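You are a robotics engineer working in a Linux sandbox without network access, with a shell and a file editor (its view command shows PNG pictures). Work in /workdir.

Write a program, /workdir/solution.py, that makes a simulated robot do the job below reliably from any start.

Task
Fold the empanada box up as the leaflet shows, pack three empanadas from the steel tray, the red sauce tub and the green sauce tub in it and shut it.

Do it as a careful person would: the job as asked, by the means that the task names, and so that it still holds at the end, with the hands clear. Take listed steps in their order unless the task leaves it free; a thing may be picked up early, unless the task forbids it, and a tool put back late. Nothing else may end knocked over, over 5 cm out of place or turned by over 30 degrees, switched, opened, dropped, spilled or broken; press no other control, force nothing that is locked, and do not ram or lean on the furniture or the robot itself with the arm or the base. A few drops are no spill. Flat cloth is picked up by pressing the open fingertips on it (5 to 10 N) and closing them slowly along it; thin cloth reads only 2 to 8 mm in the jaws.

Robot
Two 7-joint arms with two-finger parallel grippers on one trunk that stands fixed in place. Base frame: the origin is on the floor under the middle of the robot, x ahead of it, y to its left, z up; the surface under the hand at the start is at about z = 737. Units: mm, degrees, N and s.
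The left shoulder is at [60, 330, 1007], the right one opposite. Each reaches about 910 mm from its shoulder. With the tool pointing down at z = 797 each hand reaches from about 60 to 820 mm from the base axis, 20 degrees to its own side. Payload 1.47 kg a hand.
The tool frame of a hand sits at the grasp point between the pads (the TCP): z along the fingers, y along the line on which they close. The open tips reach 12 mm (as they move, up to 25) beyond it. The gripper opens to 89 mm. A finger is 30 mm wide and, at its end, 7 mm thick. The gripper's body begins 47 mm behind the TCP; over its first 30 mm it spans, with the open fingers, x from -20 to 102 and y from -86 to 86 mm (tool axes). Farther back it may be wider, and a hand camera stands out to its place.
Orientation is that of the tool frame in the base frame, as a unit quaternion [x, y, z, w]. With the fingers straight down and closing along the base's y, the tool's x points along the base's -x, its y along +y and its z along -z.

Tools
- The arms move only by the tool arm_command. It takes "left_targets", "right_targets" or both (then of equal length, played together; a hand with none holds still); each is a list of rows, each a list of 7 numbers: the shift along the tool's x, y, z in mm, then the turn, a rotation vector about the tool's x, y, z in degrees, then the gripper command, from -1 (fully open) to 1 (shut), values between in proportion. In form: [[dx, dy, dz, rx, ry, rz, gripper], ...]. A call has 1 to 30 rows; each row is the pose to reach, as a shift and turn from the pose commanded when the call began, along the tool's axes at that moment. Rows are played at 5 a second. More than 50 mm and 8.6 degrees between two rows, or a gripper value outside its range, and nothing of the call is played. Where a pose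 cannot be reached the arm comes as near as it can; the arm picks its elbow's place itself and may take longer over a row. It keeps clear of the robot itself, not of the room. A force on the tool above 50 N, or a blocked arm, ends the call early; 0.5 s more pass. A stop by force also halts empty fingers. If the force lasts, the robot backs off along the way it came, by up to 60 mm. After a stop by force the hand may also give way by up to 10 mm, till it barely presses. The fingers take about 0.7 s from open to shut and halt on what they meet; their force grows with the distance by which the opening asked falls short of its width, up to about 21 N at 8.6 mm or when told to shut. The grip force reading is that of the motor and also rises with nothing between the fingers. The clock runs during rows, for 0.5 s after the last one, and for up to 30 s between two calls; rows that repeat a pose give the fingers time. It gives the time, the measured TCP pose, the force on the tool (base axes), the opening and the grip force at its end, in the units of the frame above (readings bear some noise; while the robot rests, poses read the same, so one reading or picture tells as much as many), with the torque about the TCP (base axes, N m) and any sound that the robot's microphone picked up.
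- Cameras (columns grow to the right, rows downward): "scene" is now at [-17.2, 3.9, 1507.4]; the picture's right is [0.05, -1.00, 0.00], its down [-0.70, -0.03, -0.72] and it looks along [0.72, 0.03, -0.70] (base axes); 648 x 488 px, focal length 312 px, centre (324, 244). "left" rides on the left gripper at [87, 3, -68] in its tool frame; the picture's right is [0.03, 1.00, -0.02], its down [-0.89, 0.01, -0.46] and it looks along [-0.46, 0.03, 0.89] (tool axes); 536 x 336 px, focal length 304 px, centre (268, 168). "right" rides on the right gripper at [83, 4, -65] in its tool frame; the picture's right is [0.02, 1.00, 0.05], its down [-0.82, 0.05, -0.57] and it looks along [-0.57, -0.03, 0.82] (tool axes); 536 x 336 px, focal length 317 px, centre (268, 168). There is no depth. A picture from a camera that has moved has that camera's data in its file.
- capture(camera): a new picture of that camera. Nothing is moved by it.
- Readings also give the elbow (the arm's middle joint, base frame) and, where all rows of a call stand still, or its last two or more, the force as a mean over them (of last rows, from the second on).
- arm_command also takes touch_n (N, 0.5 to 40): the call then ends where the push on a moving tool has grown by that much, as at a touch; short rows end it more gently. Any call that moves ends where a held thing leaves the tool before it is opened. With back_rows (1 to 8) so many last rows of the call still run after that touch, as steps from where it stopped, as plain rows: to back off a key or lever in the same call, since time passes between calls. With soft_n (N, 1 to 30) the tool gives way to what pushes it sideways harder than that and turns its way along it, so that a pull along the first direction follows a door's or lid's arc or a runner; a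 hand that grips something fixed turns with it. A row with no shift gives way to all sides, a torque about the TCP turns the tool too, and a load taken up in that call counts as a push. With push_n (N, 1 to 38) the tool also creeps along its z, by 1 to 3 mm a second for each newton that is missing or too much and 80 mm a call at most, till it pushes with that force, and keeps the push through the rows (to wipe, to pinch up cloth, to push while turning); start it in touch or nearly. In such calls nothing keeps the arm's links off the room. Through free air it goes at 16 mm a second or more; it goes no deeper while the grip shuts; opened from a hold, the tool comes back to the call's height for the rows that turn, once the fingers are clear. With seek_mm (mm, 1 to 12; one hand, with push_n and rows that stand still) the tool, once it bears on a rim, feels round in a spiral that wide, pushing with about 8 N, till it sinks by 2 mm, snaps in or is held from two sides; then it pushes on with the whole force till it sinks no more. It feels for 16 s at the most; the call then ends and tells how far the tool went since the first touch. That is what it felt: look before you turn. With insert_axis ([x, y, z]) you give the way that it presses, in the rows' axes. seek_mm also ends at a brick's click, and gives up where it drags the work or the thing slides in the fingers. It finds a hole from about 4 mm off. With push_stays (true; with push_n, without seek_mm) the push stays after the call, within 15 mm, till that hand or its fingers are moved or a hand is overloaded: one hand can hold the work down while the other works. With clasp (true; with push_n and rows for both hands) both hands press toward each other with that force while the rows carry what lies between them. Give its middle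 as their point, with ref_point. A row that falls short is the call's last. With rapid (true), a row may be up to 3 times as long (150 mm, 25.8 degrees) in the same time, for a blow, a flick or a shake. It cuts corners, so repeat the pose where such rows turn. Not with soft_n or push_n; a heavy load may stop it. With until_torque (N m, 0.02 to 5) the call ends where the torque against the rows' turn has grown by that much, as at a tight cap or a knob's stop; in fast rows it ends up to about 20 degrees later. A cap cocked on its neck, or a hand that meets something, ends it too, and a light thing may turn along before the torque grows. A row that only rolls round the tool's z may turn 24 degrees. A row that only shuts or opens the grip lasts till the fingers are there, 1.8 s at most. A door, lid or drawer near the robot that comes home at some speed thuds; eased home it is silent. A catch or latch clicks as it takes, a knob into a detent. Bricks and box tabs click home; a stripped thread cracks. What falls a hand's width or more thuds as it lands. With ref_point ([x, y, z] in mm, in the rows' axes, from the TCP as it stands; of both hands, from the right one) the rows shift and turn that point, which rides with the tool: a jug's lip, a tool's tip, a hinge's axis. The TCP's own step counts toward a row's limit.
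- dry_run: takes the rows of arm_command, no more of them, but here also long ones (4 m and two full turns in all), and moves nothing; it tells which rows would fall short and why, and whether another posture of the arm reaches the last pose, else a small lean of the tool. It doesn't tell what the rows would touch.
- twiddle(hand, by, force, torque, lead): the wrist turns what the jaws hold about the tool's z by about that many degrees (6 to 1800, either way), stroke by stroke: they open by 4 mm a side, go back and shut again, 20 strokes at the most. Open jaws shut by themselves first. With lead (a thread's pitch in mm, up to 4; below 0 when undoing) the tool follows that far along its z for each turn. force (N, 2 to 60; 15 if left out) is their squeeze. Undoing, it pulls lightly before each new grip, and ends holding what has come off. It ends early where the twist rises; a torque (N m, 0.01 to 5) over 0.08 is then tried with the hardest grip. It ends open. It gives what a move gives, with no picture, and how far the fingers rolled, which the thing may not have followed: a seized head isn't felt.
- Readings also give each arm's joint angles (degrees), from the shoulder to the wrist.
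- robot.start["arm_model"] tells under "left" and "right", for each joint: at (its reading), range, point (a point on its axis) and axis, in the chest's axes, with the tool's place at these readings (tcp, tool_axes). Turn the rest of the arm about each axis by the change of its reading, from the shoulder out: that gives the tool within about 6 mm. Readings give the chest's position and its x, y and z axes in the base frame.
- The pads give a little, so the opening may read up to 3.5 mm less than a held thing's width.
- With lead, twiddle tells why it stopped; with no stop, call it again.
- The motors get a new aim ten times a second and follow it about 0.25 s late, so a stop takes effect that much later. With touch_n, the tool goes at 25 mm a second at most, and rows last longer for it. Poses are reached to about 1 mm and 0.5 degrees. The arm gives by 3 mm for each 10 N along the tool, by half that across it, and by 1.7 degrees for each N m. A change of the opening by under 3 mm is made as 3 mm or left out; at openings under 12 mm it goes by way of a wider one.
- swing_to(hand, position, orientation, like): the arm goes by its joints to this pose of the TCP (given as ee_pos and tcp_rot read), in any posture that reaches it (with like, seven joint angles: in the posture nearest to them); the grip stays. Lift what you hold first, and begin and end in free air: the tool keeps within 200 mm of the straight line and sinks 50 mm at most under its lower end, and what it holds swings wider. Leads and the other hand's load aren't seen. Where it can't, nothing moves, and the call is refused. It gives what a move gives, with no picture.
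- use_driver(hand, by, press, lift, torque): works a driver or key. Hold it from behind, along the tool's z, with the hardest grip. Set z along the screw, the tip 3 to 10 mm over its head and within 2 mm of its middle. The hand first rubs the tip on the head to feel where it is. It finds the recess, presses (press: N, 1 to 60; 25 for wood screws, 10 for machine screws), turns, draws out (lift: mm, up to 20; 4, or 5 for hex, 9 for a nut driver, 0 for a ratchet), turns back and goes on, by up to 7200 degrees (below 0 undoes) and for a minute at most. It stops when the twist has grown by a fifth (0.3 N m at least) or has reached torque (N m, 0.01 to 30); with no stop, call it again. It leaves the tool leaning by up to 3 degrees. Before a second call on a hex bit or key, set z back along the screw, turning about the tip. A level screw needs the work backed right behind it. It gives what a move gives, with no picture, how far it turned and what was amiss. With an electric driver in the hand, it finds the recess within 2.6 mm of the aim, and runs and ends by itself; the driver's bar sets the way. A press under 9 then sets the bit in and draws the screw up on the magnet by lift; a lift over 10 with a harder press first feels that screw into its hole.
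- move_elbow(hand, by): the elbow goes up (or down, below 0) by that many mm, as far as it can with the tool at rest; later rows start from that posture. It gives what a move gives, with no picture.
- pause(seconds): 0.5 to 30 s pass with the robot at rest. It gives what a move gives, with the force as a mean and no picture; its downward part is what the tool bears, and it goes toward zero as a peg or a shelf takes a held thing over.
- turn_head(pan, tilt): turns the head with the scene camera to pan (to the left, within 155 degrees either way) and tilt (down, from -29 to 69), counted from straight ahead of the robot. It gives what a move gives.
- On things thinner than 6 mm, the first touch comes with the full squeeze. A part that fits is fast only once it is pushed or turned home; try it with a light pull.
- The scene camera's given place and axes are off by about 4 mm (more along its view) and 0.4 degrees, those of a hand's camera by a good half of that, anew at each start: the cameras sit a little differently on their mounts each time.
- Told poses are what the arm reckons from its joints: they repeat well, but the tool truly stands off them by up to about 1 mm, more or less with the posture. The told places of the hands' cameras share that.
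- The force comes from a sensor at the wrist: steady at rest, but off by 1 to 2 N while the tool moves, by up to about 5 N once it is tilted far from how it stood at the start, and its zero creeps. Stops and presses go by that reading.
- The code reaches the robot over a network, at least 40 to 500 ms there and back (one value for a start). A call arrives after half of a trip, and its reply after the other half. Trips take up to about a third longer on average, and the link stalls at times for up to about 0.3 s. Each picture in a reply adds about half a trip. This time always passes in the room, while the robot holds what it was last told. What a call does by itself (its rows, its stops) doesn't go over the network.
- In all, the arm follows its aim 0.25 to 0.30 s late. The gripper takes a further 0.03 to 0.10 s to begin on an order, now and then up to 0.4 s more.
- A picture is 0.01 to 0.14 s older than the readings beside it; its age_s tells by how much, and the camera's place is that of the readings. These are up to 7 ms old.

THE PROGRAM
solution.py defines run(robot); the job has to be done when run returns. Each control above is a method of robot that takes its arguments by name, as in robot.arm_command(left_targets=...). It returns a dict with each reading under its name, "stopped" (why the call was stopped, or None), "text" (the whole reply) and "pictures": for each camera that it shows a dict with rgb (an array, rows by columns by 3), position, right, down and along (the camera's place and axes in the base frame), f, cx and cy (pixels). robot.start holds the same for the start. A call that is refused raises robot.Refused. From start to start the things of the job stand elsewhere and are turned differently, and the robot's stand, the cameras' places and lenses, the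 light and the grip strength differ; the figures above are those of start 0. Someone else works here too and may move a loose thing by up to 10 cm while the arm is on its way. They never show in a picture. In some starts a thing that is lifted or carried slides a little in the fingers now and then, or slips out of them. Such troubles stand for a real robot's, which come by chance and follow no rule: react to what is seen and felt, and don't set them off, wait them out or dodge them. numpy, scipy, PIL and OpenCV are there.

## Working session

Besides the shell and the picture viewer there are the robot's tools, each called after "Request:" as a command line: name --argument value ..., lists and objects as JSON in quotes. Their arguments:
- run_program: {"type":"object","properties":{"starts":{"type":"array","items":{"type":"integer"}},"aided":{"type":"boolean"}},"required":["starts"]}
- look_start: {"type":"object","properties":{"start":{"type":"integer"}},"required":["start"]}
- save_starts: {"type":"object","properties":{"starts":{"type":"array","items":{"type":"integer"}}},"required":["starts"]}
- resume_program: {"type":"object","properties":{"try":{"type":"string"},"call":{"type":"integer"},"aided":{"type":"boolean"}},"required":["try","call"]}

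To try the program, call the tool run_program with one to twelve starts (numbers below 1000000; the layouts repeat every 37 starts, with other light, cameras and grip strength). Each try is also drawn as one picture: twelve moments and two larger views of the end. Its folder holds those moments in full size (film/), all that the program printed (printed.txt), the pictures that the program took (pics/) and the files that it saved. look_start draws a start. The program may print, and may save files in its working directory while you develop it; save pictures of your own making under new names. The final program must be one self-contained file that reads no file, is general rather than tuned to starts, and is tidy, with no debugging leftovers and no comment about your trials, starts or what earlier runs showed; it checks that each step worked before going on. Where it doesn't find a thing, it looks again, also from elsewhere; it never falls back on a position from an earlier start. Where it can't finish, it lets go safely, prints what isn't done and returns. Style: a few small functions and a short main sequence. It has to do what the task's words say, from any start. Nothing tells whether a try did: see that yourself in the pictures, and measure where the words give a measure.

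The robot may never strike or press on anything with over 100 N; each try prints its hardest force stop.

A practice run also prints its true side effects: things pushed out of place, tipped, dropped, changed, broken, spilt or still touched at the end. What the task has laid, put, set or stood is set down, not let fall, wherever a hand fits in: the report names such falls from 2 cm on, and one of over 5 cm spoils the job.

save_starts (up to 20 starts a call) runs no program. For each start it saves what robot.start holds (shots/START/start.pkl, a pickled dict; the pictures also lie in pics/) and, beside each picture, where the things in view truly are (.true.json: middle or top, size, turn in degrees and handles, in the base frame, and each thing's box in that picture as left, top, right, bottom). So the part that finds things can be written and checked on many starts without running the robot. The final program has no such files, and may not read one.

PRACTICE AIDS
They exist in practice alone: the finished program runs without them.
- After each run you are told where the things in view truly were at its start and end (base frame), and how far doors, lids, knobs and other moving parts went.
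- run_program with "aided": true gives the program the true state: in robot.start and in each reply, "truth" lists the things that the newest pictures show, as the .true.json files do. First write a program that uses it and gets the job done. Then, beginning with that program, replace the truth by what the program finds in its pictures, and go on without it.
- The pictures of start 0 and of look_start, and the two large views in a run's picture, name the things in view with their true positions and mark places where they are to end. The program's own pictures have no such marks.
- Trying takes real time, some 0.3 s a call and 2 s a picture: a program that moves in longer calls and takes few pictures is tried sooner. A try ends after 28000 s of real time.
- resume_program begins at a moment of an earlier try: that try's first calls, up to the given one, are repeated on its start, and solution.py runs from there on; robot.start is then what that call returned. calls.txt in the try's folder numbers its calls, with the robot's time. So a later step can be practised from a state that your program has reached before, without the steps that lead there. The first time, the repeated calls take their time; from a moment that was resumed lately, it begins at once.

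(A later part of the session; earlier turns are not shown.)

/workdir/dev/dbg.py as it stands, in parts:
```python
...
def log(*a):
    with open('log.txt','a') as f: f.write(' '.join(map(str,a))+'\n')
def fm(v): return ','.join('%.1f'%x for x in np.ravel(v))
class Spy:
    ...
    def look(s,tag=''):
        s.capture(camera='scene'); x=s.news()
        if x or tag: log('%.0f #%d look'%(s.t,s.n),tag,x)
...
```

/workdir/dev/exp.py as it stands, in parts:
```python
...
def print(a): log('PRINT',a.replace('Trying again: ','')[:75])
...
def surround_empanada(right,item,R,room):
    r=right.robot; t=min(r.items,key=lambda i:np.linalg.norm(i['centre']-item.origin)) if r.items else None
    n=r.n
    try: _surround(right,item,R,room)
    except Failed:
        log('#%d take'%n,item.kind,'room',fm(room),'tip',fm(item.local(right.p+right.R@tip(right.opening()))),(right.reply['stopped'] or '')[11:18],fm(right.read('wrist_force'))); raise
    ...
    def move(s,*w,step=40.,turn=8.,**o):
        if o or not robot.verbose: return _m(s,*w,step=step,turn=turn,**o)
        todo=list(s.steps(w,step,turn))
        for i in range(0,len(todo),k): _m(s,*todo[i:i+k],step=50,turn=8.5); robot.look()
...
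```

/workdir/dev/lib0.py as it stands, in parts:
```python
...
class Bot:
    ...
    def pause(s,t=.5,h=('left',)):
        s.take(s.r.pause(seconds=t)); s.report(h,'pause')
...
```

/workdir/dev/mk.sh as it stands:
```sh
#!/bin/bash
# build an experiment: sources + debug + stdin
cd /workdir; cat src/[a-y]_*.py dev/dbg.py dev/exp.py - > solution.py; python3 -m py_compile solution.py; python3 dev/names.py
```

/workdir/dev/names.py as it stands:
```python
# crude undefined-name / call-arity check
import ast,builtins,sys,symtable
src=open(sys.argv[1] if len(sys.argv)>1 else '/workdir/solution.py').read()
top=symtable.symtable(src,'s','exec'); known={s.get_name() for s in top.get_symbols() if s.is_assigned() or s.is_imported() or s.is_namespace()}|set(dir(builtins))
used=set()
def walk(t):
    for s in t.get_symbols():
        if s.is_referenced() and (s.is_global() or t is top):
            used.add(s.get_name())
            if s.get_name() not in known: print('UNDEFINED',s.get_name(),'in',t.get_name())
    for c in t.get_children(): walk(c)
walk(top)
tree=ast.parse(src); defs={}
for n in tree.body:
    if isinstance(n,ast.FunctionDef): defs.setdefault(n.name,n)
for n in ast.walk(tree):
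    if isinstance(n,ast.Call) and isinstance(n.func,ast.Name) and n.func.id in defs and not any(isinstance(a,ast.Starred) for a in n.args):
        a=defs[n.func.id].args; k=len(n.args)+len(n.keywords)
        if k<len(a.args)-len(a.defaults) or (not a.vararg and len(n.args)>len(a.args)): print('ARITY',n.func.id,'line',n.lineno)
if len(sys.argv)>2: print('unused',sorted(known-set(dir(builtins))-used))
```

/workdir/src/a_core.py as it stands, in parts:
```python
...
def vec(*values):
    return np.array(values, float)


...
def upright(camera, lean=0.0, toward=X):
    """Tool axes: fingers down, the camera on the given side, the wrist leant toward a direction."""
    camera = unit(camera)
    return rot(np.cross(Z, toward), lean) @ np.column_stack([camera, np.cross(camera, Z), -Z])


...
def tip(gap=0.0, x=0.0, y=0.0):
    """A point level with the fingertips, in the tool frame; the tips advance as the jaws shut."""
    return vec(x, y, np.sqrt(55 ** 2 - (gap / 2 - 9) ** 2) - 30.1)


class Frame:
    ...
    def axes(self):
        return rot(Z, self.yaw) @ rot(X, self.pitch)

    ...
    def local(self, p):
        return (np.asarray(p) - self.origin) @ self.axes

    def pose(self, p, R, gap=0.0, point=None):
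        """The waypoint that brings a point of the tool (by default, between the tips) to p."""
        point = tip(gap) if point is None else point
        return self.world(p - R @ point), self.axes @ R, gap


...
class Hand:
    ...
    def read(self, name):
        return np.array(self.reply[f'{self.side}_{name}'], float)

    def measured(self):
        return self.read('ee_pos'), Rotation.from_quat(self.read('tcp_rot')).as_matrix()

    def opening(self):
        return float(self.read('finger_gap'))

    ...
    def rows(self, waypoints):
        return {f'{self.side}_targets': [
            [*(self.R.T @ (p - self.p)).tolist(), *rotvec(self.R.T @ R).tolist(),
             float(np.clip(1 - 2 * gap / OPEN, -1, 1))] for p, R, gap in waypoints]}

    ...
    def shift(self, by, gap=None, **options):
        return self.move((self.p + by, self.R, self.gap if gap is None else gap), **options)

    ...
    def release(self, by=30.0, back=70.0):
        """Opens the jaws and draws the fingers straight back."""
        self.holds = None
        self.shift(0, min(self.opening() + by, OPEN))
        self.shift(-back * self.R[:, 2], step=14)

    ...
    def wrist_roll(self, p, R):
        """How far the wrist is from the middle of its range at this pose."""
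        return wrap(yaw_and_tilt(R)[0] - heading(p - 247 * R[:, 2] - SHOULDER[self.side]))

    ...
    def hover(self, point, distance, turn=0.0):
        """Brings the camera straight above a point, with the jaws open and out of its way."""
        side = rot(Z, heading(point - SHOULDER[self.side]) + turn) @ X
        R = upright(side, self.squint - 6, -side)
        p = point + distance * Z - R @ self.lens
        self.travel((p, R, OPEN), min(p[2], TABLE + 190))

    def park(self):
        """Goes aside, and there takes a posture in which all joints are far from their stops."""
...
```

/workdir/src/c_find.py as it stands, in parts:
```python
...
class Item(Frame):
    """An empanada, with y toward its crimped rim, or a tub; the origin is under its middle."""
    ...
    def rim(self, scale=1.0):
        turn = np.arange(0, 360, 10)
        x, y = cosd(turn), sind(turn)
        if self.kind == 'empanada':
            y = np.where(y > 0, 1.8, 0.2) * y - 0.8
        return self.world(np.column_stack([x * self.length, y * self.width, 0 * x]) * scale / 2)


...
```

Request:
resume_program --try "092_start76" --call 72 --aided false

```text
start 76: the program ran to its end; ended at 363 s after 250 calls; force stops 0; side effects: none; picture: runs/096_start76/film.png
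truly, at the start (base frame, mm): empanada box middle [558.0, 212.0, 731.0], turned 21.0 degrees; empanada middle [563.0, -126.0, 748.0], turned 109.0 degrees; empanada box inside top [558.0, 213.0, 732.0], turned 21.0 degrees; empanada middle [628.0, -108.0, 748.0], turned -67.0 degrees; empanada middle [507.0, -171.0, 748.0], turned 137.0 degrees; sauce tub middle [457.0, -228.0, 750.0], turned -146.0 degrees; sauce tub middle [433.0, -132.0, 750.0], turned 95.0 degrees; steel tray middle [535.0, -134.0, 737.0], turned -67.0 degrees; empanada box left side middle [441.0, 167.0, 731.0], turned to 0.0 degrees (shut 90.0, open 0.0); empanada box left back ear middle [397.0, 282.0, 731.0], turned to 0.0 degrees (shut 90.0, open 0.0); empanada box left front ear middle [485.0, 54.0, 731.0], turned to -0.0 degrees (shut 90.0, open 0.0); empanada box back wall middle [513.0, 329.0, 731.0], turned to -0.0 degrees (shut 90.0, open 0.0); empanada box front wall middle [604.0, 95.0, 731.0], turned to -0.0 degrees (shut 90.0, open 0.0); empanada box inner wall middle [626.0, 36.0, 731.0], turned to -0.0 degrees (shut 90.0, open 0.0); empanada box left lid wing middle [359.0, 405.0, 731.0], turned to 0.0 degrees (shut 90.0, open 0.0); empanada box wall top middle [615.0, 65.0, 731.0], turned to -0.0 degrees (shut 90.0, open 0.0)
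truly, at the end (base frame, mm): empanada box middle [558.0, 212.0, 731.0], turned 21.0 degrees; empanada middle [564.0, -127.0, 748.0], turned 107.0 degrees; empanada box inside top [558.0, 213.0, 732.0], turned 21.0 degrees; empanada middle [635.0, -105.0, 748.0], turned -68.0 degrees; empanada middle [507.0, -171.0, 748.0], turned 137.0 degrees; sauce tub middle [457.0, -228.0, 750.0], turned -146.0 degrees; sauce tub middle [433.0, -132.0, 750.0], turned 95.0 degrees; steel tray middle [535.0, -134.0, 737.0], turned -67.0 degrees; empanada box inner wall middle [626.0, 36.0, 731.0], turned to -0.0 degrees (shut 90.0, open 0.0); empanada box left front ear middle [485.0, 54.0, 731.0], turned to -0.0 degrees (shut 90.0, open 0.0); empanada box wall top middle [615.0, 65.0, 731.0], turned to -0.0 degrees (shut 90.0, open 0.0); empanada box front wall middle [604.0, 95.0, 731.0], turned to -0.0 degrees (shut 90.0, open 0.0); empanada box left side middle [441.0, 167.0, 731.0], turned to 0.0 degrees (shut 90.0, open 0.0); empanada box right front ear middle [719.0, 144.0, 731.0], turned to -0.0 degrees (shut 90.0, open 0.0); empanada box left back ear middle [397.0, 282.0, 731.0], turned to 0.0 degrees (shut 90.0, open 0.0); empanada box back wall middle [513.0, 329.0, 731.0], turned to -0.0 degrees (shut 90.0, open 0.0)
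truly, parts that move: empanada box left side turns from 90 (shut) to 0 (open) degrees: 0 at the start, 0 to 0 on the way, 0 at the end; empanada box left back ear turns from 90 (shut) to 0 (open) degrees: 0 at the start, 0 to 0 on the way, 0 at the end; empanada box left front ear turns from 90 (shut) to 0 (open) degrees: -0 at the start, -0 to -0 on the way, -0 at the end; empanada box back wall turns from 90 (shut) to 0 (open) degrees: -0 at the start, -0 to -0 on the way, -0 at the end; empanada box front wall turns from 90 (shut) to 0 (open) degrees: -0 at the start, -0 to -0 on the way, -0 at the end; empanada box inner wall turns from 90 (shut) to 0 (open) degrees: -0 at the start, -0 to -0 on the way, -0 at the end; empanada box left lid wing turns from 90 (shut) to 0 (open) degrees: 0 at the start, 0 to 0 on the way, 0 at the end; empanada box wall top turns from 90 (shut) to 0 (open) degrees: -0 at the start, -0 to -0 on the way, -0 at the end
```

```bash
cd /workdir && cat runs/096*/log.txt | cut -c1-330
```

```text
54.0 0.0 [0.0, -0.1, 0.4] [-0.16, -0.23, 1.01] [564.2, -126.5, 759.5] None []
58.0 open 57.6 grip 0.0 F [-0.1 -0.1  0.6] 
54.4 open 54.8 grip 0.0 F [-0.1 -0.1  0.5] 
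51.3 open 52.0 grip 0.4 F [-0.1 -0.2  0.6] 
54.4 open 54.8 grip 0.0 F [-0.1 -0.3  0.6] 
49.9 open 50.8 grip 1.8 F [-0.1 -0.2  1.1] 
60.0 open 59.6 grip 0.1 F [-0.1 -0.2  0.5] 
4.5 2 [51.6, 51.6, 51.6, 51.6, 51.6, 51.6, 51.2, 51.2, 51.2, 51.2]
4.5 1 [51.2, 51.2, 51.2, 51.2, 51.2, 51.2, 51.2, 51.2, 51.2, 51.2]
3.2 1 [51.2, 51.2, 51.2, 51.2, 51.2, 51.2, 51.2, 51.2, 51.2, 51.2]
3.2 2 [50.8, 50.8, 50.8, 50.8, 50.8, 50.8, 50.8, 50.8, 50.8, 50.8]
6.5 1 [50.8, 50.8, 50.8, 50.8, 50.8, 50.8, 50.8, 50.8, 50.8, 50.8]
6.5 2 [51.6, 51.6, 51.6, 51.6, 51.6, 51.6, 51.6, 51.6, 51.6, 51.6]
2 1 [50.4, 50.4, 50.4, 50.4, 50.4, 50.4, 50.4, 50.4, 50.4, 50.4]
1 1 [52.4, 52.4, 52.4, 52.4, 52.4, 52.4, 52.4, 52.4, 52.4, 52.4]
pinches
```

```bash
cd /workdir && grep -h "left the tool" runs/08[3-6]*/log.txt | cut -c1-100 | head -30; cat > /tmp/b.py <<'E'
def main(robot,rig):
    h=rig.right
    r=robot.capture(camera='right')
    t=min([u for u in robot.items if u['name']=='empanada'],key=lambda u:np.linalg.norm(vec(*u['centre'])-h.p))
    f=Item('empanada',vec(*t['centre'][:2],t['foot_top_z'][0]),t['yaw'],t['size'][0]+4,t['size'][1]+.3)
    for dz in (0,1.5,1.5,1.5,1.5,-6):
        h.shift(dz*Z,55.8); o=[]
        r=robot.r.arm_command(**h.rows([(h.p,h.R,51.3)]*2)); h.reply=r
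        o.append('L' if r['stopped'] else '')
        for k in range(16):
            o.append('%.1f/%.1f/%.1f'%(h.opening(),h.read('grip_force'),h.read('wrist_force')[2]))
            h.reply=robot.pause(seconds=.5)
        log('%.1f'%f.local(h.measured()[0]+h.R@tip(52))[2],*o)
        h.shift(0,62)
    h.shift(60*Z)
E
dev/mk.sh < /tmp/b.py
```

```text
167 #133 r 593.8,-35.8,770.4 F 0.3,-0.3,1.0 g51 row 1 (right hand): the held thing left the tool; th
179 #143 r 593.9,-36.1,770.5 F -0.2,-0.5,0.8 g50 row 1 (right hand): the held thing left the tool; t
237 #189 r 594.6,-112.5,770.1 F -0.1,-0.4,0.5 g52 row 1 (right hand): the held thing left the tool; 
262 #210 r 594.7,-113.1,770.7 F -0.5,-0.2,-0.3 g51 row 1 (right hand): the held thing left the tool;
66 #44 r 593.1,-35.8,770.4 F -0.4,0.3,0.6 g50 row 2 (right hand): the held thing left the tool; the 
120 #89 r 593.2,-36.0,770.5 F -0.3,-0.2,0.7 g50 row 1 (right hand): the held thing left the tool; th
165 #128 r 592.7,-35.7,770.9 F -0.6,0.2,-0.2 g50 row 2 (right hand): the held thing left the tool; t
169 #131 r 592.7,-35.7,771.2 F -0.2,0.3,-0.2 g50 row 1 (right hand): the held thing left the tool; t
190 #149 r 592.8,-35.8,770.6 F -0.4,0.1,-0.6 g50 row 2 (right hand): the held thing left the tool; t
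194 #152 r 592.8,-35.8,770.9 F -0.4,-0.4,-0.3 g50 row 1 (right hand): the held thing left the tool; 
216 #170 r 592.6,-35.6,770.9 F -0.3,-0.1,-0.5 g50 row 2 (right hand): the held thing left the tool; 
219 #173 r 592.6,-35.4,771.3 F -0.3,-0.1,-0.5 g50 row 1 (right hand): the held thing left the tool; 
257 #202 r 593.1,-111.7,770.3 F -0.7,0.0,-0.8 g50 row 2 (right hand): the held thing left the tool; 
270 #212 r 593.1,-111.5,770.5 F -0.3,0.1,-0.6 g49 row 1 (right hand): the held thing left the tool; 
316 #251 r 593.0,-111.4,770.5 F -0.4,0.1,0.1 g49 row 2 (right hand): the held thing left the tool; t
413 #335 r 592.8,-111.5,770.7 F -0.5,0.0,-0.7 g48 row 2 (right hand): the held thing left the tool; 
438 #356 r 592.6,-111.4,770.8 F -0.2,0.1,0.1 g49 row 2 (right hand): the held thing left the tool; t
472 #381 r 592.4,-35.5,770.4 F -0.7,-0.4,0.8 g50 row 2 (right hand): the held thing left the tool; t
481 #388 r 592.0,-35.4,770.7 F -0.3,0.3,0.1 g49 row 2 (right hand): the held thing left the tool; th
497 #402 r 591.8,-35.7,770.5 F -0.3,0.1,-0.5 g50 row 2 (right hand): the held thing left the tool; t
501 #405 r 591.7,-35.7,770.9 F -0.4,0.0,-0.8 g50 row 1 (right hand): the held thing left the tool; t
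523 #423 r 591.6,-35.4,770.7 F -0.3,0.0,-0.8 g50 row 2 (right hand): the held thing left the tool; t
527 #426 r 591.6,-35.4,770.4 F 0.2,0.2,-0.5 g49 row 1 (right hand): the held thing left the tool; th
549 #444 r 591.7,-35.5,770.6 F -0.4,-0.1,-0.7 g49 row 2 (right hand): the held thing left the tool; 
573 #465 r 591.7,-35.6,770.5 F -0.4,-0.4,-0.4 g49 row 2 (right hand): the held thing left the tool; 
577 #468 r 591.6,-35.7,770.8 F -0.4,-0.3,-0.8 g50 row 1 (right hand): the held thing left the tool; 
582 #472 r 591.6,-35.7,770.3 F -0.5,-0.4,-0.4 g50 row 2 (right hand): the held thing left the tool; 
586 #475 r 591.4,-35.7,770.5 F -0.2,0.0,-0.5 g49 row 1 (right hand): the held thing left the tool; t
611 #496 r 591.3,-35.8,770.8 F -0.3,-0.4,-1.3 g49 row 1 (right hand): the held thing left the tool; 
636 #517 r 591.2,-36.0,770.4 F -0.1,-0.1,0.1 g49 row 1 (right hand): the held thing left the tool; t
```

Request:
resume_program --try "092_start76" --call 68 --aided true

```text
start 76: the program ran to its end; ended at 230 s after 119 calls; force stops 0; side effects: none; picture: runs/097_start76/film.png
truly, at the start (base frame, mm): empanada box middle [558.0, 212.0, 731.0], turned 21.0 degrees; empanada middle [563.0, -126.0, 748.0], turned 109.0 degrees; empanada box inside top [558.0, 213.0, 732.0], turned 21.0 degrees; empanada middle [628.0, -108.0, 748.0], turned -67.0 degrees; empanada middle [507.0, -171.0, 748.0], turned 137.0 degrees; sauce tub middle [457.0, -228.0, 750.0], turned -146.0 degrees; sauce tub middle [433.0, -132.0, 750.0], turned 95.0 degrees; steel tray middle [535.0, -134.0, 737.0], turned -67.0 degrees; empanada box left side middle [441.0, 167.0, 731.0], turned to 0.0 degrees (shut 90.0, open 0.0); empanada box left back ear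 middle [397.0, 282.0, 731.0], turned to 0.0 degrees (shut 90.0, open 0.0); empanada box left front ear middle [485.0, 54.0, 731.0], turned to -0.0 degrees (shut 90.0, open 0.0); empanada box back wall middle [513.0, 329.0, 731.0], turned to -0.0 degrees (shut 90.0, open 0.0); empanada box front wall middle [604.0, 95.0, 731.0], turned to -0.0 degrees (shut 90.0, open 0.0); empanada box inner wall middle [626.0, 36.0, 731.0], turned to -0.0 degrees (shut 90.0, open 0.0); empanada box left lid wing middle [359.0, 405.0, 731.0], turned to 0.0 degrees (shut 90.0, open 0.0); empanada box wall top middle [615.0, 65.0, 731.0], turned to -0.0 degrees (shut 90.0, open 0.0)
truly, at the end (base frame, mm): empanada box middle [558.0, 212.0, 731.0], turned 21.0 degrees; empanada middle [565.0, -126.0, 748.0], turned 107.0 degrees; empanada box inside top [558.0, 213.0, 732.0], turned 21.0 degrees; empanada middle [635.0, -105.0, 748.0], turned -68.0 degrees; empanada middle [507.0, -171.0, 748.0], turned 137.0 degrees; sauce tub middle [457.0, -228.0, 750.0], turned -146.0 degrees; sauce tub middle [434.0, -132.0, 750.0], turned 95.0 degrees; steel tray middle [535.0, -134.0, 737.0], turned -67.0 degrees; empanada box inner wall middle [626.0, 36.0, 731.0], turned to -0.0 degrees (shut 90.0, open 0.0); empanada box left front ear middle [485.0, 54.0, 731.0], turned to -0.0 degrees (shut 90.0, open 0.0); empanada box wall top middle [615.0, 65.0, 731.0], turned to -0.0 degrees (shut 90.0, open 0.0); empanada box front wall middle [604.0, 95.0, 731.0], turned to -0.0 degrees (shut 90.0, open 0.0); empanada box left side middle [441.0, 167.0, 731.0], turned to 0.0 degrees (shut 90.0, open 0.0); empanada box right front ear middle [719.0, 144.0, 731.0], turned to -0.0 degrees (shut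 90.0, open 0.0); empanada box left back ear middle [397.0, 282.0, 731.0], turned to 0.0 degrees (shut 90.0, open 0.0); empanada box back wall middle [513.0, 329.0, 731.0], turned to -0.0 degrees (shut 90.0, open 0.0)
truly, parts that move: empanada box left side turns from 90 (shut) to 0 (open) degrees: 0 at the start, 0 to 0 on the way, 0 at the end; empanada box left back ear turns from 90 (shut) to 0 (open) degrees: 0 at the start, 0 to 0 on the way, 0 at the end; empanada box left front ear turns from 90 (shut) to 0 (open) degrees: -0 at the start, -0 to -0 on the way, -0 at the end; empanada box back wall turns from 90 (shut) to 0 (open) degrees: -0 at the start, -0 to -0 on the way, -0 at the end; empanada box front wall turns from 90 (shut) to 0 (open) degrees: -0 at the start, -0 to -0 on the way, -0 at the end; empanada box inner wall turns from 90 (shut) to 0 (open) degrees: -0 at the start, -0 to -0 on the way, -0 at the end; empanada box left lid wing turns from 90 (shut) to 0 (open) degrees: 0 at the start, 0 to 0 on the way, 0 at the end; empanada box wall top turns from 90 (shut) to 0 (open) degrees: -0 at the start, -0 to -0 on the way, -0 at the end
```

```bash
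cd /workdir && cat runs/097*/log.txt | cut -c1-330
```

```text
2.6 L 52.8/3.4/0.7 52.4/2.6/0.7 52.4/2.8/0.6 52.4/2.5/0.7 52.4/2.3/0.7 52.4/2.2/0.8 52.4/2.2/0.8 52.4/2.0/0.7 52.4/2.4/0.6 52.4/2.2/0.6 52.4/1.9/0.6 52.4/2.3/0.7 52.4/2.2/0.7 52.4/2.3/0.6 52.4/2.4/0.7 52.4/1.8/0.7
3.8  52.8/2.3/0.4 52.8/1.9/0.6 52.8/2.2/0.5 52.8/2.2/0.6 52.8/2.0/0.6 52.8/1.9/0.5 52.8/2.5/0.5 52.8/2.7/0.5 52.8/2.8/0.5 52.8/2.1/0.5 52.8/1.7/0.4 52.8/2.5/0.5 52.8/2.6/0.5 52.8/1.9/0.4 52.8/2.3/0.5 52.8/1.9/0.5
5.9  52.0/3.3/0.8 52.0/3.3/1.0 52.0/3.2/1.0 52.0/3.0/1.0 52.0/3.1/1.0 52.0/3.4/1.0 52.0/2.8/0.9 52.0/3.7/0.8 52.0/3.6/0.8 52.0/3.4/0.9 52.0/2.9/1.0 52.0/3.1/1.0 52.0/2.8/0.9 52.0/3.4/0.9 52.0/3.3/0.8 52.0/3.3/1.0
7.3  52.4/2.1/0.4 52.4/1.9/0.4 52.4/2.1/0.4 52.4/1.9/0.4 52.4/2.3/0.3 52.4/2.4/0.4 52.4/2.4/0.4 52.4/2.0/0.3 52.4/2.1/0.5 52.4/2.3/0.3 52.4/2.2/0.3 52.4/1.9/0.3 52.4/1.2/0.3 52.4/2.3/0.2 52.4/2.4/0.3 52.4/2.0/0.3
8.2  51.6/1.8/0.3 51.6/1.2/0.5 51.6/0.8/0.5 51.6/1.6/0.5 51.6/1.6/0.5 51.6/1.1/0.5 51.6/0.6/0.5 51.6/1.5/0.5 51.6/1.8/0.5 51.6/1.2/0.5 51.6/1.1/0.4 51.6/0.5/0.5 51.6/0.8/0.6 51.6/1.4/0.5 51.6/1.4/0.5 51.6/0.7/0.5
2.8  52.4/3.2/1.0 52.4/2.9/1.1 52.4/3.1/1.2 52.4/2.7/1.2 52.4/3.2/1.2 52.4/2.5/1.1 52.4/2.8/1.1 52.4/2.4/1.3 52.4/2.2/1.2 52.4/3.1/1.3 52.4/2.7/1.3 52.4/2.4/1.2 52.4/2.6/1.3 52.4/2.9/1.3 52.4/2.6/1.3 52.4/2.7/1.3
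pinches
```

```bash
cd /workdir && cat > solution.py <<'E'
def run(robot):
    def log(tag,s):
        with open('log.txt','a') as f:
            print(tag,s['t'],s.get('right_finger_gap'),s.get('right_grip_force'),s.get('right_wrist_force'),s.get('right_mean force'),s.get('right_ee_pos'),s.get('stopped'),[k for k in s if 'up to' in k],file=f)
    log('start',robot.start)
    for k in range(5): log('pause',robot.pause(seconds=.5))
    for g,n in ((54.4,1),(49.9,2),(54.4,1),(49.9,2)):
        log(g,robot.arm_command(right_targets=[[0,0,0,0,0,0,1-2*g/89]]*n))
        for k in range(3): log('pause',robot.pause(seconds=.5))
E
grep -n "def squeeze" -A10 runs/092_start76/solution.py | head -12
```

```text
1302:def squeeze(hand, item):
1303-    """Closes the jaws a little more each time, until they hold the item gently."""
1304-    for gap in item.width - np.arange(4, 13, 1.4):
1305-        hand.shift(0, gap + 4.5)
1306-        hand.move((hand.p, hand.R, gap), (hand.p, hand.R, gap))
1307-        if hand.read('grip_force') > 2.5 and hand.opening() > gap + 1:
1308-            hand.holds = item.kind
1309-            return
1310-    raise Failed(f'the {item.kind} was not between the fingers')
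1311-
1312-
--
```

Request:
resume_program --try "092_start76" --call 70

```text
start 76: the program ran to its end; ended at 132 s after 21 calls; force stops 0; side effects: eb empanada1 is still touched; picture: runs/098_start76/film.png
truly, at the start (base frame, mm): empanada box middle [558.0, 212.0, 731.0], turned 21.0 degrees; empanada middle [563.0, -126.0, 748.0], turned 109.0 degrees; empanada box inside top [558.0, 213.0, 732.0], turned 21.0 degrees; empanada middle [628.0, -108.0, 748.0], turned -67.0 degrees; empanada middle [507.0, -171.0, 748.0], turned 137.0 degrees; sauce tub middle [457.0, -228.0, 750.0], turned -146.0 degrees; sauce tub middle [433.0, -132.0, 750.0], turned 95.0 degrees; steel tray middle [535.0, -134.0, 737.0], turned -67.0 degrees; empanada box left side middle [441.0, 167.0, 731.0], turned to 0.0 degrees (shut 90.0, open 0.0); empanada box left back ear middle [397.0, 282.0, 731.0], turned to 0.0 degrees (shut 90.0, open 0.0); empanada box left front ear middle [485.0, 54.0, 731.0], turned to -0.0 degrees (shut 90.0, open 0.0); empanada box back wall middle [513.0, 329.0, 731.0], turned to -0.0 degrees (shut 90.0, open 0.0); empanada box front wall middle [604.0, 95.0, 731.0], turned to -0.0 degrees (shut 90.0, open 0.0); empanada box inner wall middle [626.0, 36.0, 731.0], turned to -0.0 degrees (shut 90.0, open 0.0); empanada box left lid wing middle [359.0, 405.0, 731.0], turned to 0.0 degrees (shut 90.0, open 0.0); empanada box wall top middle [615.0, 65.0, 731.0], turned to -0.0 degrees (shut 90.0, open 0.0)
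truly, at the end (base frame, mm): empanada box middle [558.0, 212.0, 731.0], turned 21.0 degrees; empanada middle [564.0, -126.0, 748.0], turned 108.0 degrees; empanada box inside top [558.0, 213.0, 732.0], turned 21.0 degrees; empanada middle [635.0, -105.0, 748.0], turned -68.0 degrees; empanada middle [507.0, -171.0, 748.0], turned 137.0 degrees; sauce tub middle [457.0, -228.0, 750.0], turned -146.0 degrees; sauce tub middle [434.0, -132.0, 750.0], turned 95.0 degrees; steel tray middle [535.0, -134.0, 737.0], turned -67.0 degrees; empanada box inner wall middle [626.0, 36.0, 731.0], turned to -0.0 degrees (shut 90.0, open 0.0); empanada box left front ear middle [485.0, 54.0, 731.0], turned to -0.0 degrees (shut 90.0, open 0.0); empanada box wall top middle [615.0, 65.0, 731.0], turned to -0.0 degrees (shut 90.0, open 0.0); empanada box front wall middle [604.0, 95.0, 731.0], turned to -0.0 degrees (shut 90.0, open 0.0); empanada box right front ear middle [719.0, 144.0, 731.0], turned to -0.0 degrees (shut 90.0, open 0.0); empanada box left side middle [441.0, 167.0, 731.0], turned to 0.0 degrees (shut 90.0, open 0.0); empanada box left back ear middle [397.0, 282.0, 731.0], turned to 0.0 degrees (shut 90.0, open 0.0); empanada box back wall middle [513.0, 329.0, 731.0], turned to -0.0 degrees (shut 90.0, open 0.0)
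truly, parts that move: empanada box left side turns from 90 (shut) to 0 (open) degrees: 0 at the start, 0 to 0 on the way, 0 at the end; empanada box left back ear turns from 90 (shut) to 0 (open) degrees: 0 at the start, 0 to 0 on the way, 0 at the end; empanada box left front ear turns from 90 (shut) to 0 (open) degrees: -0 at the start, -0 to -0 on the way, -0 at the end; empanada box back wall turns from 90 (shut) to 0 (open) degrees: -0 at the start, -0 to -0 on the way, -0 at the end; empanada box front wall turns from 90 (shut) to 0 (open) degrees: -0 at the start, -0 to -0 on the way, -0 at the end; empanada box inner wall turns from 90 (shut) to 0 (open) degrees: -0 at the start, -0 to -0 on the way, -0 at the end; empanada box left lid wing turns from 90 (shut) to 0 (open) degrees: 0 at the start, 0 to 0 on the way, 0 at the end; empanada box wall top turns from 90 (shut) to 0 (open) degrees: -0 at the start, -0 to -0 on the way, -0 at the end
```

```bash
cd /workdir && cat runs/098*/log.txt | cut -c1-230
```

```text
start 107.3 54.0 0.0 [-0.1, -0.2, 0.3] [-0.14, -0.24, 0.87] [564.2, -126.3, 758.7] None []
pause 108.4 52.4 2.4 [-0.3, -0.1, 0.6] [-0.23, -0.12, 0.51] [564.2, -126.3, 758.8] None []
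pause 109.5 52.4 2.4 [-0.3, -0.1, 0.5] [-0.27, -0.1, 0.48] [564.2, -126.3, 758.8] None []
pause 110.5 52.4 2.7 [-0.1, -0.1, 0.5] [-0.22, -0.07, 0.51] [564.2, -126.3, 758.8] None []
pause 111.6 52.4 2.6 [-0.3, -0.1, 0.5] [-0.17, -0.08, 0.53] [564.2, -126.3, 758.8] None []
pause 112.7 52.4 2.8 [-0.2, 0.0, 0.5] [-0.16, -0.08, 0.52] [564.2, -126.3, 758.8] None []
54.4 114.0 55.2 0.1 [0.1, -0.1, 0.5] [-0.03, -0.12, 0.48] [564.3, -126.4, 758.8] None []
pause 115.0 55.2 0.0 [0.0, -0.2, 0.5] [0.02, -0.17, 0.5] [564.3, -126.4, 758.8] None []
pause 116.1 55.2 0.0 [0.0, -0.2, 0.5] [0.01, -0.16, 0.49] [564.3, -126.4, 758.8] None []
pause 117.2 55.2 0.0 [-0.1, -0.1, 0.5] [0.01, -0.16, 0.47] [564.3, -126.3, 758.8] None []
49.9 119.1 52.0 3.2 [0.0, 0.1, 0.3] [-0.03, -0.14, 0.69] [564.3, -126.3, 759.2] None []
pause 120.2 52.0 3.6 [0.0, -0.1, 0.4] [-0.05, -0.03, 0.41] [564.3, -126.3, 759.2] None []
pause 121.2 52.0 3.4 [-0.1, -0.1, 0.3] [-0.04, -0.06, 0.43] [564.3, -126.4, 759.2] None []
pause 122.3 52.0 3.1 [0.1, 0.0, 0.5] [-0.01, -0.07, 0.44] [564.3, -126.4, 759.2] None []
54.4 123.6 54.4 0.0 [0.1, -0.1, 0.4] [0.07, -0.09, 0.4] [564.3, -126.4, 759.2] None []
pause 124.7 54.4 0.0 [0.1, -0.1, 0.4] [0.1, -0.11, 0.45] [564.3, -126.4, 759.2] None []
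pause 125.8 54.4 0.0 [0.1, -0.2, 0.4] [0.09, -0.12, 0.44] [564.3, -126.4, 759.2] None []
pause 126.8 54.4 0.0 [0.0, -0.1, 0.4] [0.1, -0.12, 0.41] [564.3, -126.4, 759.2] None []
49.9 128.6 52.0 3.9 [-0.1, -0.2, 2.7] [-0.08, -0.26, 1.78] [564.3, -126.2, 759.4] None []
pause 129.7 52.0 4.0 [0.3, -0.1, 2.8] [0.11, -0.14, 2.79] [564.3, -126.2, 759.4] None []
pause 130.8 52.0 3.7 [0.2, 0.0, 2.8] [0.18, -0.09, 2.86] [564.3, -126.2, 759.4] None []
pause 131.8 52.0 3.6 [0.1, -0.1, 3.0] [0.18, -0.06, 2.86] [564.3, -126.2, 759.4] None []
```

```bash
cd /workdir && grep -oh ".\{50\}up to [0-9]* N.\{0,60\}" runs/0[6-9]*/log.txt | sort | uniq -c | sort -rn | head -4; for r in 083 086; do grep -c "left the tool" runs/${r}*/log.txt | tr '\n' ' ' | sed 's/runs.//g; s/.log.txt//g'; done; cat > dev/denttest.py <<'E'
def sqA(hand,gap):
    hand.shift(0, gap + 4.5)
    hand.move((hand.p, hand.R, gap), (hand.p, hand.R, gap))
def sqB(hand,gap):
    for more in (6.2,3.1): hand.shift(0, gap + more)
    hand.move((hand.p, hand.R, gap), (hand.p, hand.R, gap))
def sqC(hand,gap):
    hand.shift(0, gap + 9.3)
    hand.move(*[(hand.p, hand.R, g) for g in np.linspace(gap+9.3,gap,16)[1:]],(hand.p, hand.R, gap))
def main(robot,rig):
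    h=rig.right; h.park(); robot.look(); rng=np.random.default_rng(1)
    L=[0]; note=robot.note
    def count(*a): L[0]+=1
    robot.note=count
    homes=[vec(*t['centre']) for t in robot.items if t['name']=='empanada']
    order=np.roll(np.arange(3),int(homes[0][0])%3)
    for i,(name,sq) in zip(order,(('A',sqA),('B',sqB),('C',sqC))):
      try:
        home=homes[i]; o=[]; ev=[]
        h.hover(home,260); robot.capture(camera='right')
        its=[Item('empanada' if t['name']=='empanada' else 'red tub',vec(*t['centre'][:2],t['foot_top_z'][0]),t['yaw'],t['size'][0]+4*(t['name']=='empanada'),t['size'][1]+.3) for t in robot.items]
        f=min(its,key=lambda u:np.linalg.norm(u.origin-home))
        x,y,_=f.local(np.vstack([u.rim(1 if u.kind=='empanada' else 1.27) for u in its if u is not f])).T
        room=[max((way * y)[(abs(x) < 19) & (way * y > 0)].min(initial=80) - f.width / 2, 0) for way in (-1, 1)]
        R=min((upright(X),upright(-X)),key=lambda R:abs(h.wrist_roll(*f.pose(0,R)[:2])))
        surround_empanada(h,f,R,room); p0,R0=h.p,h.R
        for k in range(60):
            h.move((p0+f.axes@vec(rng.uniform(-3,3),rng.uniform(-1,1),rng.uniform(-1,1)),R0,f.width+7))
            L[0]=0; sq(h,f.width-rng.uniform(4,6))
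            if L[0]: ev.append(k)
            h.reply=robot.pause(seconds=.5)
            o.append((h.opening()+.33*h.read('grip_force')-f.width,h.read('grip_force'),h.read('wrist_force')[2]))
            h.shift(0,f.width+7)
        o=np.array(o)
        log(name,'L',ev,'w',fm(o[:,0].reshape(-1,6).mean(1)),'F mean %.1f max %.1f Fz max %.1f'%(o[:,1].mean(),o[:,1].max(),o[:,2].max()))
      except Failed as e: log(name,e)
      h.release(0,50)
    robot.pinches=[]
    h.park()
E
dev/mk.sh < dev/denttest.py
```

```text
      1 s limit at 50  the left wrist leant on something, up to 22 N bw=40 box(377,213,733)y2 t0 fw=90 iw=94 lbe=89 llw=89 ls=90
      1 omething out the left forearm leant on something, up to 15 N bw=-24 box(365,160,767)y4 t20 fw=90 iw=92 lbe=90 lfe=90 ls=
      1 measured one {'the left wrist leant on something, up to 95 N': ''} bw=7 iw=93 llw=92 l=-3 rlw=92 wt=88
      1 measured one {'the left wrist leant on something, up to 36 N': ''} box(438,105,740)y2 t0 fw=90 iw=93 lbe=90 ls=90 lf=-30
4 086_start13:2 086_start14:0 086_start15:0 086_start17:0 086_start18:0 086_start19:1 086_start38:0 086_start41:0 086_start43:1 086_start44:2 086_start45:0 086_start46:1 
```

Request:
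run_program --starts '[76,97,77,13]' --aided true

```text
start 76: the program ran to its end; ended at 951 s after 734 calls; force stops 0; side effects: eb empanada1 broken; picture: runs/099_start76/film.png
truly, at the start (base frame, mm): empanada box middle [558.0, 212.0, 731.0], turned 21.0 degrees; empanada middle [563.0, -126.0, 748.0], turned 109.0 degrees; empanada box inside top [558.0, 213.0, 732.0], turned 21.0 degrees; empanada middle [628.0, -108.0, 748.0], turned -67.0 degrees; empanada middle [507.0, -171.0, 748.0], turned 137.0 degrees; sauce tub middle [457.0, -228.0, 750.0], turned -146.0 degrees; sauce tub middle [433.0, -132.0, 750.0], turned 95.0 degrees; steel tray middle [535.0, -134.0, 737.0], turned -67.0 degrees; empanada box left side middle [441.0, 167.0, 731.0], turned to 0.0 degrees (shut 90.0, open 0.0); empanada box left back ear middle [397.0, 282.0, 731.0], turned to 0.0 degrees (shut 90.0, open 0.0); empanada box left front ear middle [485.0, 54.0, 731.0], turned to -0.0 degrees (shut 90.0, open 0.0); empanada box back wall middle [513.0, 329.0, 731.0], turned to -0.0 degrees (shut 90.0, open 0.0); empanada box front wall middle [604.0, 95.0, 731.0], turned to -0.0 degrees (shut 90.0, open 0.0); empanada box inner wall middle [626.0, 36.0, 731.0], turned to -0.0 degrees (shut 90.0, open 0.0); empanada box left lid wing middle [359.0, 405.0, 731.0], turned to 0.0 degrees (shut 90.0, open 0.0); empanada box wall top middle [615.0, 65.0, 731.0], turned to -0.0 degrees (shut 90.0, open 0.0)
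truly, at the end (base frame, mm): empanada box middle [558.0, 212.0, 731.0], turned 21.0 degrees; empanada middle [559.0, -128.0, 748.0], turned 103.0 degrees; empanada box inside top [558.0, 213.0, 732.0], turned 21.0 degrees; empanada middle [634.0, -106.0, 748.0], turned -68.0 degrees; empanada middle [508.0, -175.0, 748.0], turned 132.0 degrees; sauce tub middle [458.0, -227.0, 750.0], turned -146.0 degrees; sauce tub middle [434.0, -132.0, 750.0], turned 95.0 degrees; empanada box left side middle [441.0, 167.0, 731.0], turned to 0.0 degrees (shut 90.0, open 0.0); empanada box left back ear middle [397.0, 282.0, 731.0], turned to 0.0 degrees (shut 90.0, open 0.0); empanada box left front ear middle [485.0, 54.0, 731.0], turned to -0.0 degrees (shut 90.0, open 0.0); empanada box back wall middle [513.0, 329.0, 731.0], turned to -0.0 degrees (shut 90.0, open 0.0); empanada box front wall middle [604.0, 95.0, 731.0], turned to -0.0 degrees (shut 90.0, open 0.0); empanada box left lid wing middle [359.0, 405.0, 731.0], turned to 0.0 degrees (shut 90.0, open 0.0); empanada box wall top middle [615.0, 65.0, 731.0], turned to -0.0 degrees (shut 90.0, open 0.0); empanada box inner wall middle [626.0, 36.0, 731.0], turned to -0.0 degrees (shut 90.0, open 0.0); empanada box lid middle [469.0, 443.0, 731.0], turned to 0.0 degrees (shut 90.0, open 0.0)
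truly, parts that move: empanada box left side turns from 90 (shut) to 0 (open) degrees: 0 at the start, 0 to 0 on the way, 0 at the end; empanada box left back ear turns from 90 (shut) to 0 (open) degrees: 0 at the start, 0 to 0 on the way, 0 at the end; empanada box left front ear turns from 90 (shut) to 0 (open) degrees: -0 at the start, -0 to -0 on the way, -0 at the end; empanada box back wall turns from 90 (shut) to 0 (open) degrees: -0 at the start, -0 to -0 on the way, -0 at the end; empanada box front wall turns from 90 (shut) to 0 (open) degrees: -0 at the start, -0 to -0 on the way, -0 at the end; empanada box inner wall turns from 90 (shut) to 0 (open) degrees: -0 at the start, -0 to -0 on the way, -0 at the end; empanada box left lid wing turns from 90 (shut) to 0 (open) degrees: 0 at the start, 0 to 0 on the way, 0 at the end; empanada box wall top turns from 90 (shut) to 0 (open) degrees: -0 at the start, -0 to -0 on the way, -0 at the end

start 97: the program ran to its end; ended at 874 s after 658 calls; force stops 0; side effects: none; picture: runs/099_start97/film.png
truly, at the start (base frame, mm): empanada box middle [528.0, 209.0, 739.0], turned -33.0 degrees; empanada middle [509.0, -93.0, 756.0], turned 83.0 degrees; empanada box inside top [529.0, 210.0, 740.0], turned -33.0 degrees; empanada middle [438.0, -124.0, 756.0], turned -113.0 degrees; empanada middle [570.0, -132.0, 756.0], turned 82.0 degrees; sauce tub middle [389.0, -34.0, 756.0], turned -115.0 degrees; sauce tub middle [357.0, -127.0, 756.0], turned 52.0 degrees; steel tray middle [476.0, -109.0, 744.0], turned -101.0 degrees; empanada box left front ear middle [354.0, 176.0, 739.0], turned to -0.0 degrees (shut 90.0, open 0.0); empanada box front wall middle [459.0, 104.0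, 739.0], turned to -0.0 degrees (shut 90.0, open 0.0); empanada box left side middle [421.0, 280.0, 739.0], turned to 0.0 degrees (shut 90.0, open 0.0); empanada box wall top middle [442.0, 79.0, 739.0], turned to -0.0 degrees (shut 90.0, open 0.0); empanada box inner wall middle [426.0, 55.0, 739.0], turned to -0.0 degrees (shut 90.0, open 0.0); empanada box left back ear middle [491.0, 384.0, 739.0], turned to 0.0 degrees (shut 90.0, open 0.0); empanada box right front ear middle [566.0, 36.0, 739.0], turned to -0.0 degrees (shut 90.0, open 0.0); empanada box back wall middle [597.0, 315.0, 739.0], turned to -0.0 degrees (shut 90.0, open 0.0)
truly, at the end (base frame, mm): empanada box middle [528.0, 209.0, 739.0], turned -33.0 degrees; empanada middle [509.0, -128.0, 756.0], turned 82.0 degrees; empanada box inside top [529.0, 210.0, 740.0], turned -33.0 degrees; empanada middle [441.0, -121.0, 756.0], turned -118.0 degrees; empanada middle [579.0, -133.0, 756.0], turned 79.0 degrees; sauce tub middle [388.0, -34.0, 756.0], turned -115.0 degrees; sauce tub middle [357.0, -127.0, 756.0], turned 52.0 degrees; empanada box left front ear middle [354.0, 176.0, 739.0], turned to -0.0 degrees (shut 90.0, open 0.0); empanada box front wall middle [459.0, 104.0, 739.0], turned to -0.0 degrees (shut 90.0, open 0.0); empanada box left side middle [421.0, 280.0, 739.0], turned to 0.0 degrees (shut 90.0, open 0.0); empanada box wall top middle [442.0, 79.0, 739.0], turned to -0.0 degrees (shut 90.0, open 0.0); empanada box inner wall middle [426.0, 55.0, 739.0], turned to -0.0 degrees (shut 90.0, open 0.0); empanada box left back ear middle [491.0, 384.0, 739.0], turned to 0.0 degrees (shut 90.0, open 0.0); empanada box right front ear middle [566.0, 36.0, 739.0], turned to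 -0.0 degrees (shut 90.0, open 0.0); empanada box back wall middle [597.0, 315.0, 739.0], turned to -0.0 degrees (shut 90.0, open 0.0); empanada box right side middle [634.0, 139.0, 739.0], turned to 0.0 degrees (shut 90.0, open 0.0)
truly, parts that move: empanada box left front ear turns from 90 (shut) to 0 (open) degrees: -0 at the start, -0 to -0 on the way, -0 at the end; empanada box front wall turns from 90 (shut) to 0 (open) degrees: -0 at the start, -0 to -0 on the way, -0 at the end; empanada box left side turns from 90 (shut) to 0 (open) degrees: 0 at the start, 0 to 0 on the way, 0 at the end; empanada box wall top turns from 90 (shut) to 0 (open) degrees: -0 at the start, -0 to -0 on the way, -0 at the end; empanada box inner wall turns from 90 (shut) to 0 (open) degrees: -0 at the start, -0 to -0 on the way, -0 at the end; empanada box left back ear turns from 90 (shut) to 0 (open) degrees: 0 at the start, 0 to 0 on the way, 0 at the end; empanada box right front ear turns from 90 (shut) to 0 (open) degrees: -0 at the start, -0 to -0 on the way, -0 at the end; empanada box back wall turns from 90 (shut) to 0 (open) degrees: -0 at the start, -0 to -0 on the way, -0 at the end

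start 77: the program ran to its end; ended at 844 s after 719 calls; force stops 0; side effects: eb empanada2 broken; picture: runs/099_start77/film.png
truly, at the start (base frame, mm): empanada box middle [612.0, 233.0, 735.0], turned -7.0 degrees; empanada middle [523.0, -111.0, 753.0], turned -6.0 degrees; empanada box inside top [612.0, 235.0, 736.0], turned -7.0 degrees; empanada middle [506.0, -247.0, 753.0], turned 175.0 degrees; empanada middle [529.0, -177.0, 753.0], turned -175.0 degrees; sauce tub middle [587.0, -59.0, 753.0], turned -43.0 degrees; sauce tub middle [502.0, -42.0, 753.0], turned 96.0 degrees; steel tray middle [522.0, -155.0, 739.0], turned 172.0 degrees; empanada box left front ear middle [453.0, 125.0, 735.0], turned to -0.0 degrees (shut 90.0, open 0.0); empanada box left side middle [469.0, 252.0, 735.0], turned to 0.0 degrees (shut 90.0, open 0.0); empanada box front wall middle [596.0, 108.0, 735.0], turned to -0.0 degrees (shut 90.0, open 0.0); empanada box inner wall middle [588.0, 47.0, 735.0], turned to -0.0 degrees (shut 90.0, open 0.0); empanada box wall top middle [592.0, 77.0, 735.0], turned to -0.0 degrees (shut 90.0, open 0.0); empanada box left back ear middle [486.0, 376.0, 735.0], turned to 0.0 degrees (shut 90.0, open 0.0); empanada box back wall middle [628.0, 359.0, 735.0], turned to -0.0 degrees (shut 90.0, open 0.0)
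truly, at the end (base frame, mm): empanada box middle [612.0, 233.0, 735.0], turned -7.0 degrees; empanada middle [523.0, -108.0, 753.0], turned -9.0 degrees; empanada box inside top [612.0, 235.0, 736.0], turned -7.0 degrees; empanada middle [506.0, -247.0, 753.0], turned 175.0 degrees; empanada middle [502.0, -176.0, 753.0], turned -179.0 degrees; sauce tub middle [587.0, -59.0, 753.0], turned -43.0 degrees; sauce tub middle [502.0, -42.0, 753.0], turned 96.0 degrees; empanada box left front ear middle [453.0, 125.0, 735.0], turned to -0.0 degrees (shut 90.0, open 0.0); empanada box left side middle [469.0, 252.0, 735.0], turned to 0.0 degrees (shut 90.0, open 0.0); empanada box front wall middle [596.0, 108.0, 735.0], turned to -0.0 degrees (shut 90.0, open 0.0); empanada box wall top middle [592.0, 77.0, 735.0], turned to -0.0 degrees (shut 90.0, open 0.0); empanada box inner wall middle [588.0, 47.0, 735.0], turned to -0.0 degrees (shut 90.0, open 0.0); empanada box left back ear middle [486.0, 376.0, 735.0], turned to 0.0 degrees (shut 90.0, open 0.0); empanada box back wall middle [628.0, 359.0, 735.0], turned to -0.0 degrees (shut 90.0, open 0.0)
truly, parts that move: empanada box left front ear turns from 90 (shut) to 0 (open) degrees: -0 at the start, -0 to -0 on the way, -0 at the end; empanada box left side turns from 90 (shut) to 0 (open) degrees: 0 at the start, 0 to 0 on the way, 0 at the end; empanada box front wall turns from 90 (shut) to 0 (open) degrees: -0 at the start, -0 to -0 on the way, -0 at the end; empanada box inner wall turns from 90 (shut) to 0 (open) degrees: -0 at the start, -0 to -0 on the way, -0 at the end; empanada box wall top turns from 90 (shut) to 0 (open) degrees: -0 at the start, -0 to -0 on the way, -0 at the end; empanada box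 left back ear turns from 90 (shut) to 0 (open) degrees: 0 at the start, 0 to 0 on the way, 0 at the end; empanada box back wall turns from 90 (shut) to 0 (open) degrees: -0 at the start, -0 to -0 on the way, -0 at the end; empanada box right front ear turns from 90 (shut) to 0 (open) degrees: -0 at the start, -0 to -0 on the way, -0 at the end

start 13: the program ran to its end; ended at 928 s after 656 calls; force stops 0; side effects: eb empanada1 broken; picture: runs/099_start13/film.png
truly, at the start (base frame, mm): empanada box middle [588.0, 263.0, 733.0], turned 13.0 degrees; empanada middle [600.0, -169.0, 750.0], turned 43.0 degrees; empanada box inside top [588.0, 265.0, 734.0], turned 13.0 degrees; empanada middle [516.0, -65.0, 750.0], turned 44.0 degrees; empanada middle [567.0, -107.0, 750.0], turned 43.0 degrees; sauce tub middle [671.0, -198.0, 752.0], turned 99.0 degrees; sauce tub middle [607.0, -253.0, 752.0], turned 167.0 degrees; empanada box front wall middle [617.0, 141.0, 733.0], turned to -0.0 degrees (shut 90.0, open 0.0); empanada box left side middle [454.0, 231.0, 733.0], turned to 0.0 degrees (shut 90.0, open 0.0); empanada box wall top middle [623.0, 114.0, 733.0], turned to -0.0 degrees (shut 90.0, open 0.0); empanada box left front ear middle [484.0, 107.0, 733.0], turned to -0.0 degrees (shut 90.0, open 0.0); empanada box inner wall middle [630.0, 87.0, 733.0], turned to -0.0 degrees (shut 90.0, open 0.0); empanada box back wall middle [559.0, 386.0, 733.0], turned to -0.0 degrees (shut 90.0, open 0.0); empanada box right side middle [722.0, 295.0, 733.0], turned to 0.0 degrees (shut 90.0, open 0.0); empanada box right front ear middle [752.0, 170.0, 733.0], turned to -0.0 degrees (shut 90.0, open 0.0); empanada box left back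 ear middle [425.0, 353.0, 733.0], turned to 0.0 degrees (shut 90.0, open 0.0)
truly, at the end (base frame, mm): empanada box middle [588.0, 263.0, 733.0], turned 13.0 degrees; empanada middle [599.0, -169.0, 750.0], turned 38.0 degrees; empanada box inside top [588.0, 265.0, 734.0], turned 13.0 degrees; empanada middle [510.0, -58.0, 750.0], turned 44.0 degrees; empanada middle [565.0, -106.0, 750.0], turned 38.0 degrees; sauce tub middle [671.0, -199.0, 752.0], turned 99.0 degrees; sauce tub middle [607.0, -254.0, 752.0], turned 167.0 degrees; empanada box front wall middle [617.0, 141.0, 733.0], turned to -0.0 degrees (shut 90.0, open 0.0); empanada box left side middle [454.0, 231.0, 733.0], turned to 0.0 degrees (shut 90.0, open 0.0); empanada box wall top middle [623.0, 114.0, 733.0], turned to -0.0 degrees (shut 90.0, open 0.0); empanada box left front ear middle [484.0, 107.0, 733.0], turned to -0.0 degrees (shut 90.0, open 0.0); empanada box inner wall middle [630.0, 87.0, 733.0], turned to -0.0 degrees (shut 90.0, open 0.0); empanada box back wall middle [559.0, 386.0, 733.0], turned to -0.0 degrees (shut 90.0, open 0.0); empanada box right side middle [722.0, 295.0, 733.0], turned to 0.0 degrees (shut 90.0, open 0.0); empanada box right front ear middle [752.0, 170.0, 733.0], turned to -0.0 degrees (shut 90.0, open 0.0); empanada box left back ear middle [425.0, 353.0, 733.0], turned to 0.0 degrees (shut 90.0, open 0.0)
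truly, parts that move: empanada box front wall turns from 90 (shut) to 0 (open) degrees: -0 at the start, -0 to -0 on the way, -0 at the end; empanada box left side turns from 90 (shut) to 0 (open) degrees: 0 at the start, 0 to 0 on the way, 0 at the end; empanada box wall top turns from 90 (shut) to 0 (open) degrees: -0 at the start, -0 to -0 on the way, -0 at the end; empanada box left front ear turns from 90 (shut) to 0 (open) degrees: -0 at the start, -0 to -0 on the way, -0 at the end; empanada box inner wall turns from 90 (shut) to 0 (open) degrees: -0 at the start, -0 to -0 on the way, -0 at the end; empanada box back wall turns from 90 (shut) to 0 (open) degrees: -0 at the start, -0 to -0 on the way, -0 at the end; empanada box right side turns from 90 (shut) to 0 (open) degrees: 0 at the start, 0 to 0 on the way, 0 at the end; empanada box right front ear turns from 90 (shut) to 0 (open) degrees: -0 at the start, -0 to -0 on the way, -0 at the end
```

```bash
cd /workdir && head -20 runs/099*/log.txt | cut -c1-230
```

```text
==> runs/099_start13/log.txt <==
11 #4 look  box(588,263,733)y13 t0
A L [] w -1.1,-1.7,-1.8,-1.8,-1.8,-1.7,-1.8,-1.6,-1.8,-1.8 F mean 5.0 max 8.3 Fz max 2.8
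#322 take empanada room 13.0,54.4 tip 0.3,8.3,8.8 row 3 ( -0.3,0.2,0.0
B a finger did not get down beside the empanada
C L [6, 30, 52] w -1.6,-4.5,-4.7,-4.7,-4.7,-4.9,-4.6,-4.6,-4.7,-5.1 F mean 1.0 max 6.3 Fz max 2.6
pinches

==> runs/099_start76/log.txt <==
12 #4 look  box(558,212,731)y21 t0
#7 take empanada room 11.1,52.4 tip 0.0,4.3,8.9 row 2 ( 0.0,-0.1,1.0
A a finger did not get down beside the empanada
B L [9, 19, 21, 22, 26, 29, 32, 34, 44, 46, 48, 51, 58] w -1.5,-2.4,-3.6,-3.7,-3.7,-3.9,-3.9,-3.9,-4.1,-3.9 F mean 2.3 max 6.8 Fz max 2.9
C L [1, 4, 23, 27, 30, 32, 37, 45, 51] w -2.6,-3.6,-3.6,-3.5,-4.4,-4.6,-4.5,-4.3,-4.7,-4.9 F mean 1.4 max 4.8 Fz max 2.2
pinches

==> runs/099_start77/log.txt <==
11 #4 look  box(612,233,735)y-7 t0
A L [26, 30, 40, 52] w -1.6,-1.6,-2.0,-2.2,-3.2,-4.3,-4.4,-4.5,-4.6,-4.7 F mean 2.4 max 6.9 Fz max 2.3
B L [2, 5, 45, 52] w -2.4,-3.6,-4.3,-4.3,-4.2,-4.5,-4.4,-4.5,-4.7,-4.9 F mean 1.2 max 4.9 Fz max 0.7
#705 take empanada room 17.7,53.4 tip 0.3,0.8,6.3 row 2 ( -0.2,1.4,-0.3
C a finger did not get down beside the empanada
pinches

==> runs/099_start97/log.txt <==
12 #4 look  box(528,209,739)y-33 t0
A L [18, 30, 34, 38, 48, 50, 53, 54] w -1.3,-1.8,-1.8,-2.7,-3.6,-3.6,-3.7,-3.9,-3.7,-3.8 F mean 2.7 max 7.7 Fz max 2.5
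#326 take empanada room 54.4,14.5 tip -0.1,-10.1,8.4 row 2 ( 0.2,-0.2,0.4
B the fingertips did not reach the tray
C L [] w -4.6,-4.9,-4.9,-3.9,-4.9,-5.6,-5.6,-4.4,-5.1,-5.1 F mean 0.1 max 1.2 Fz max 0.1
pinches
```

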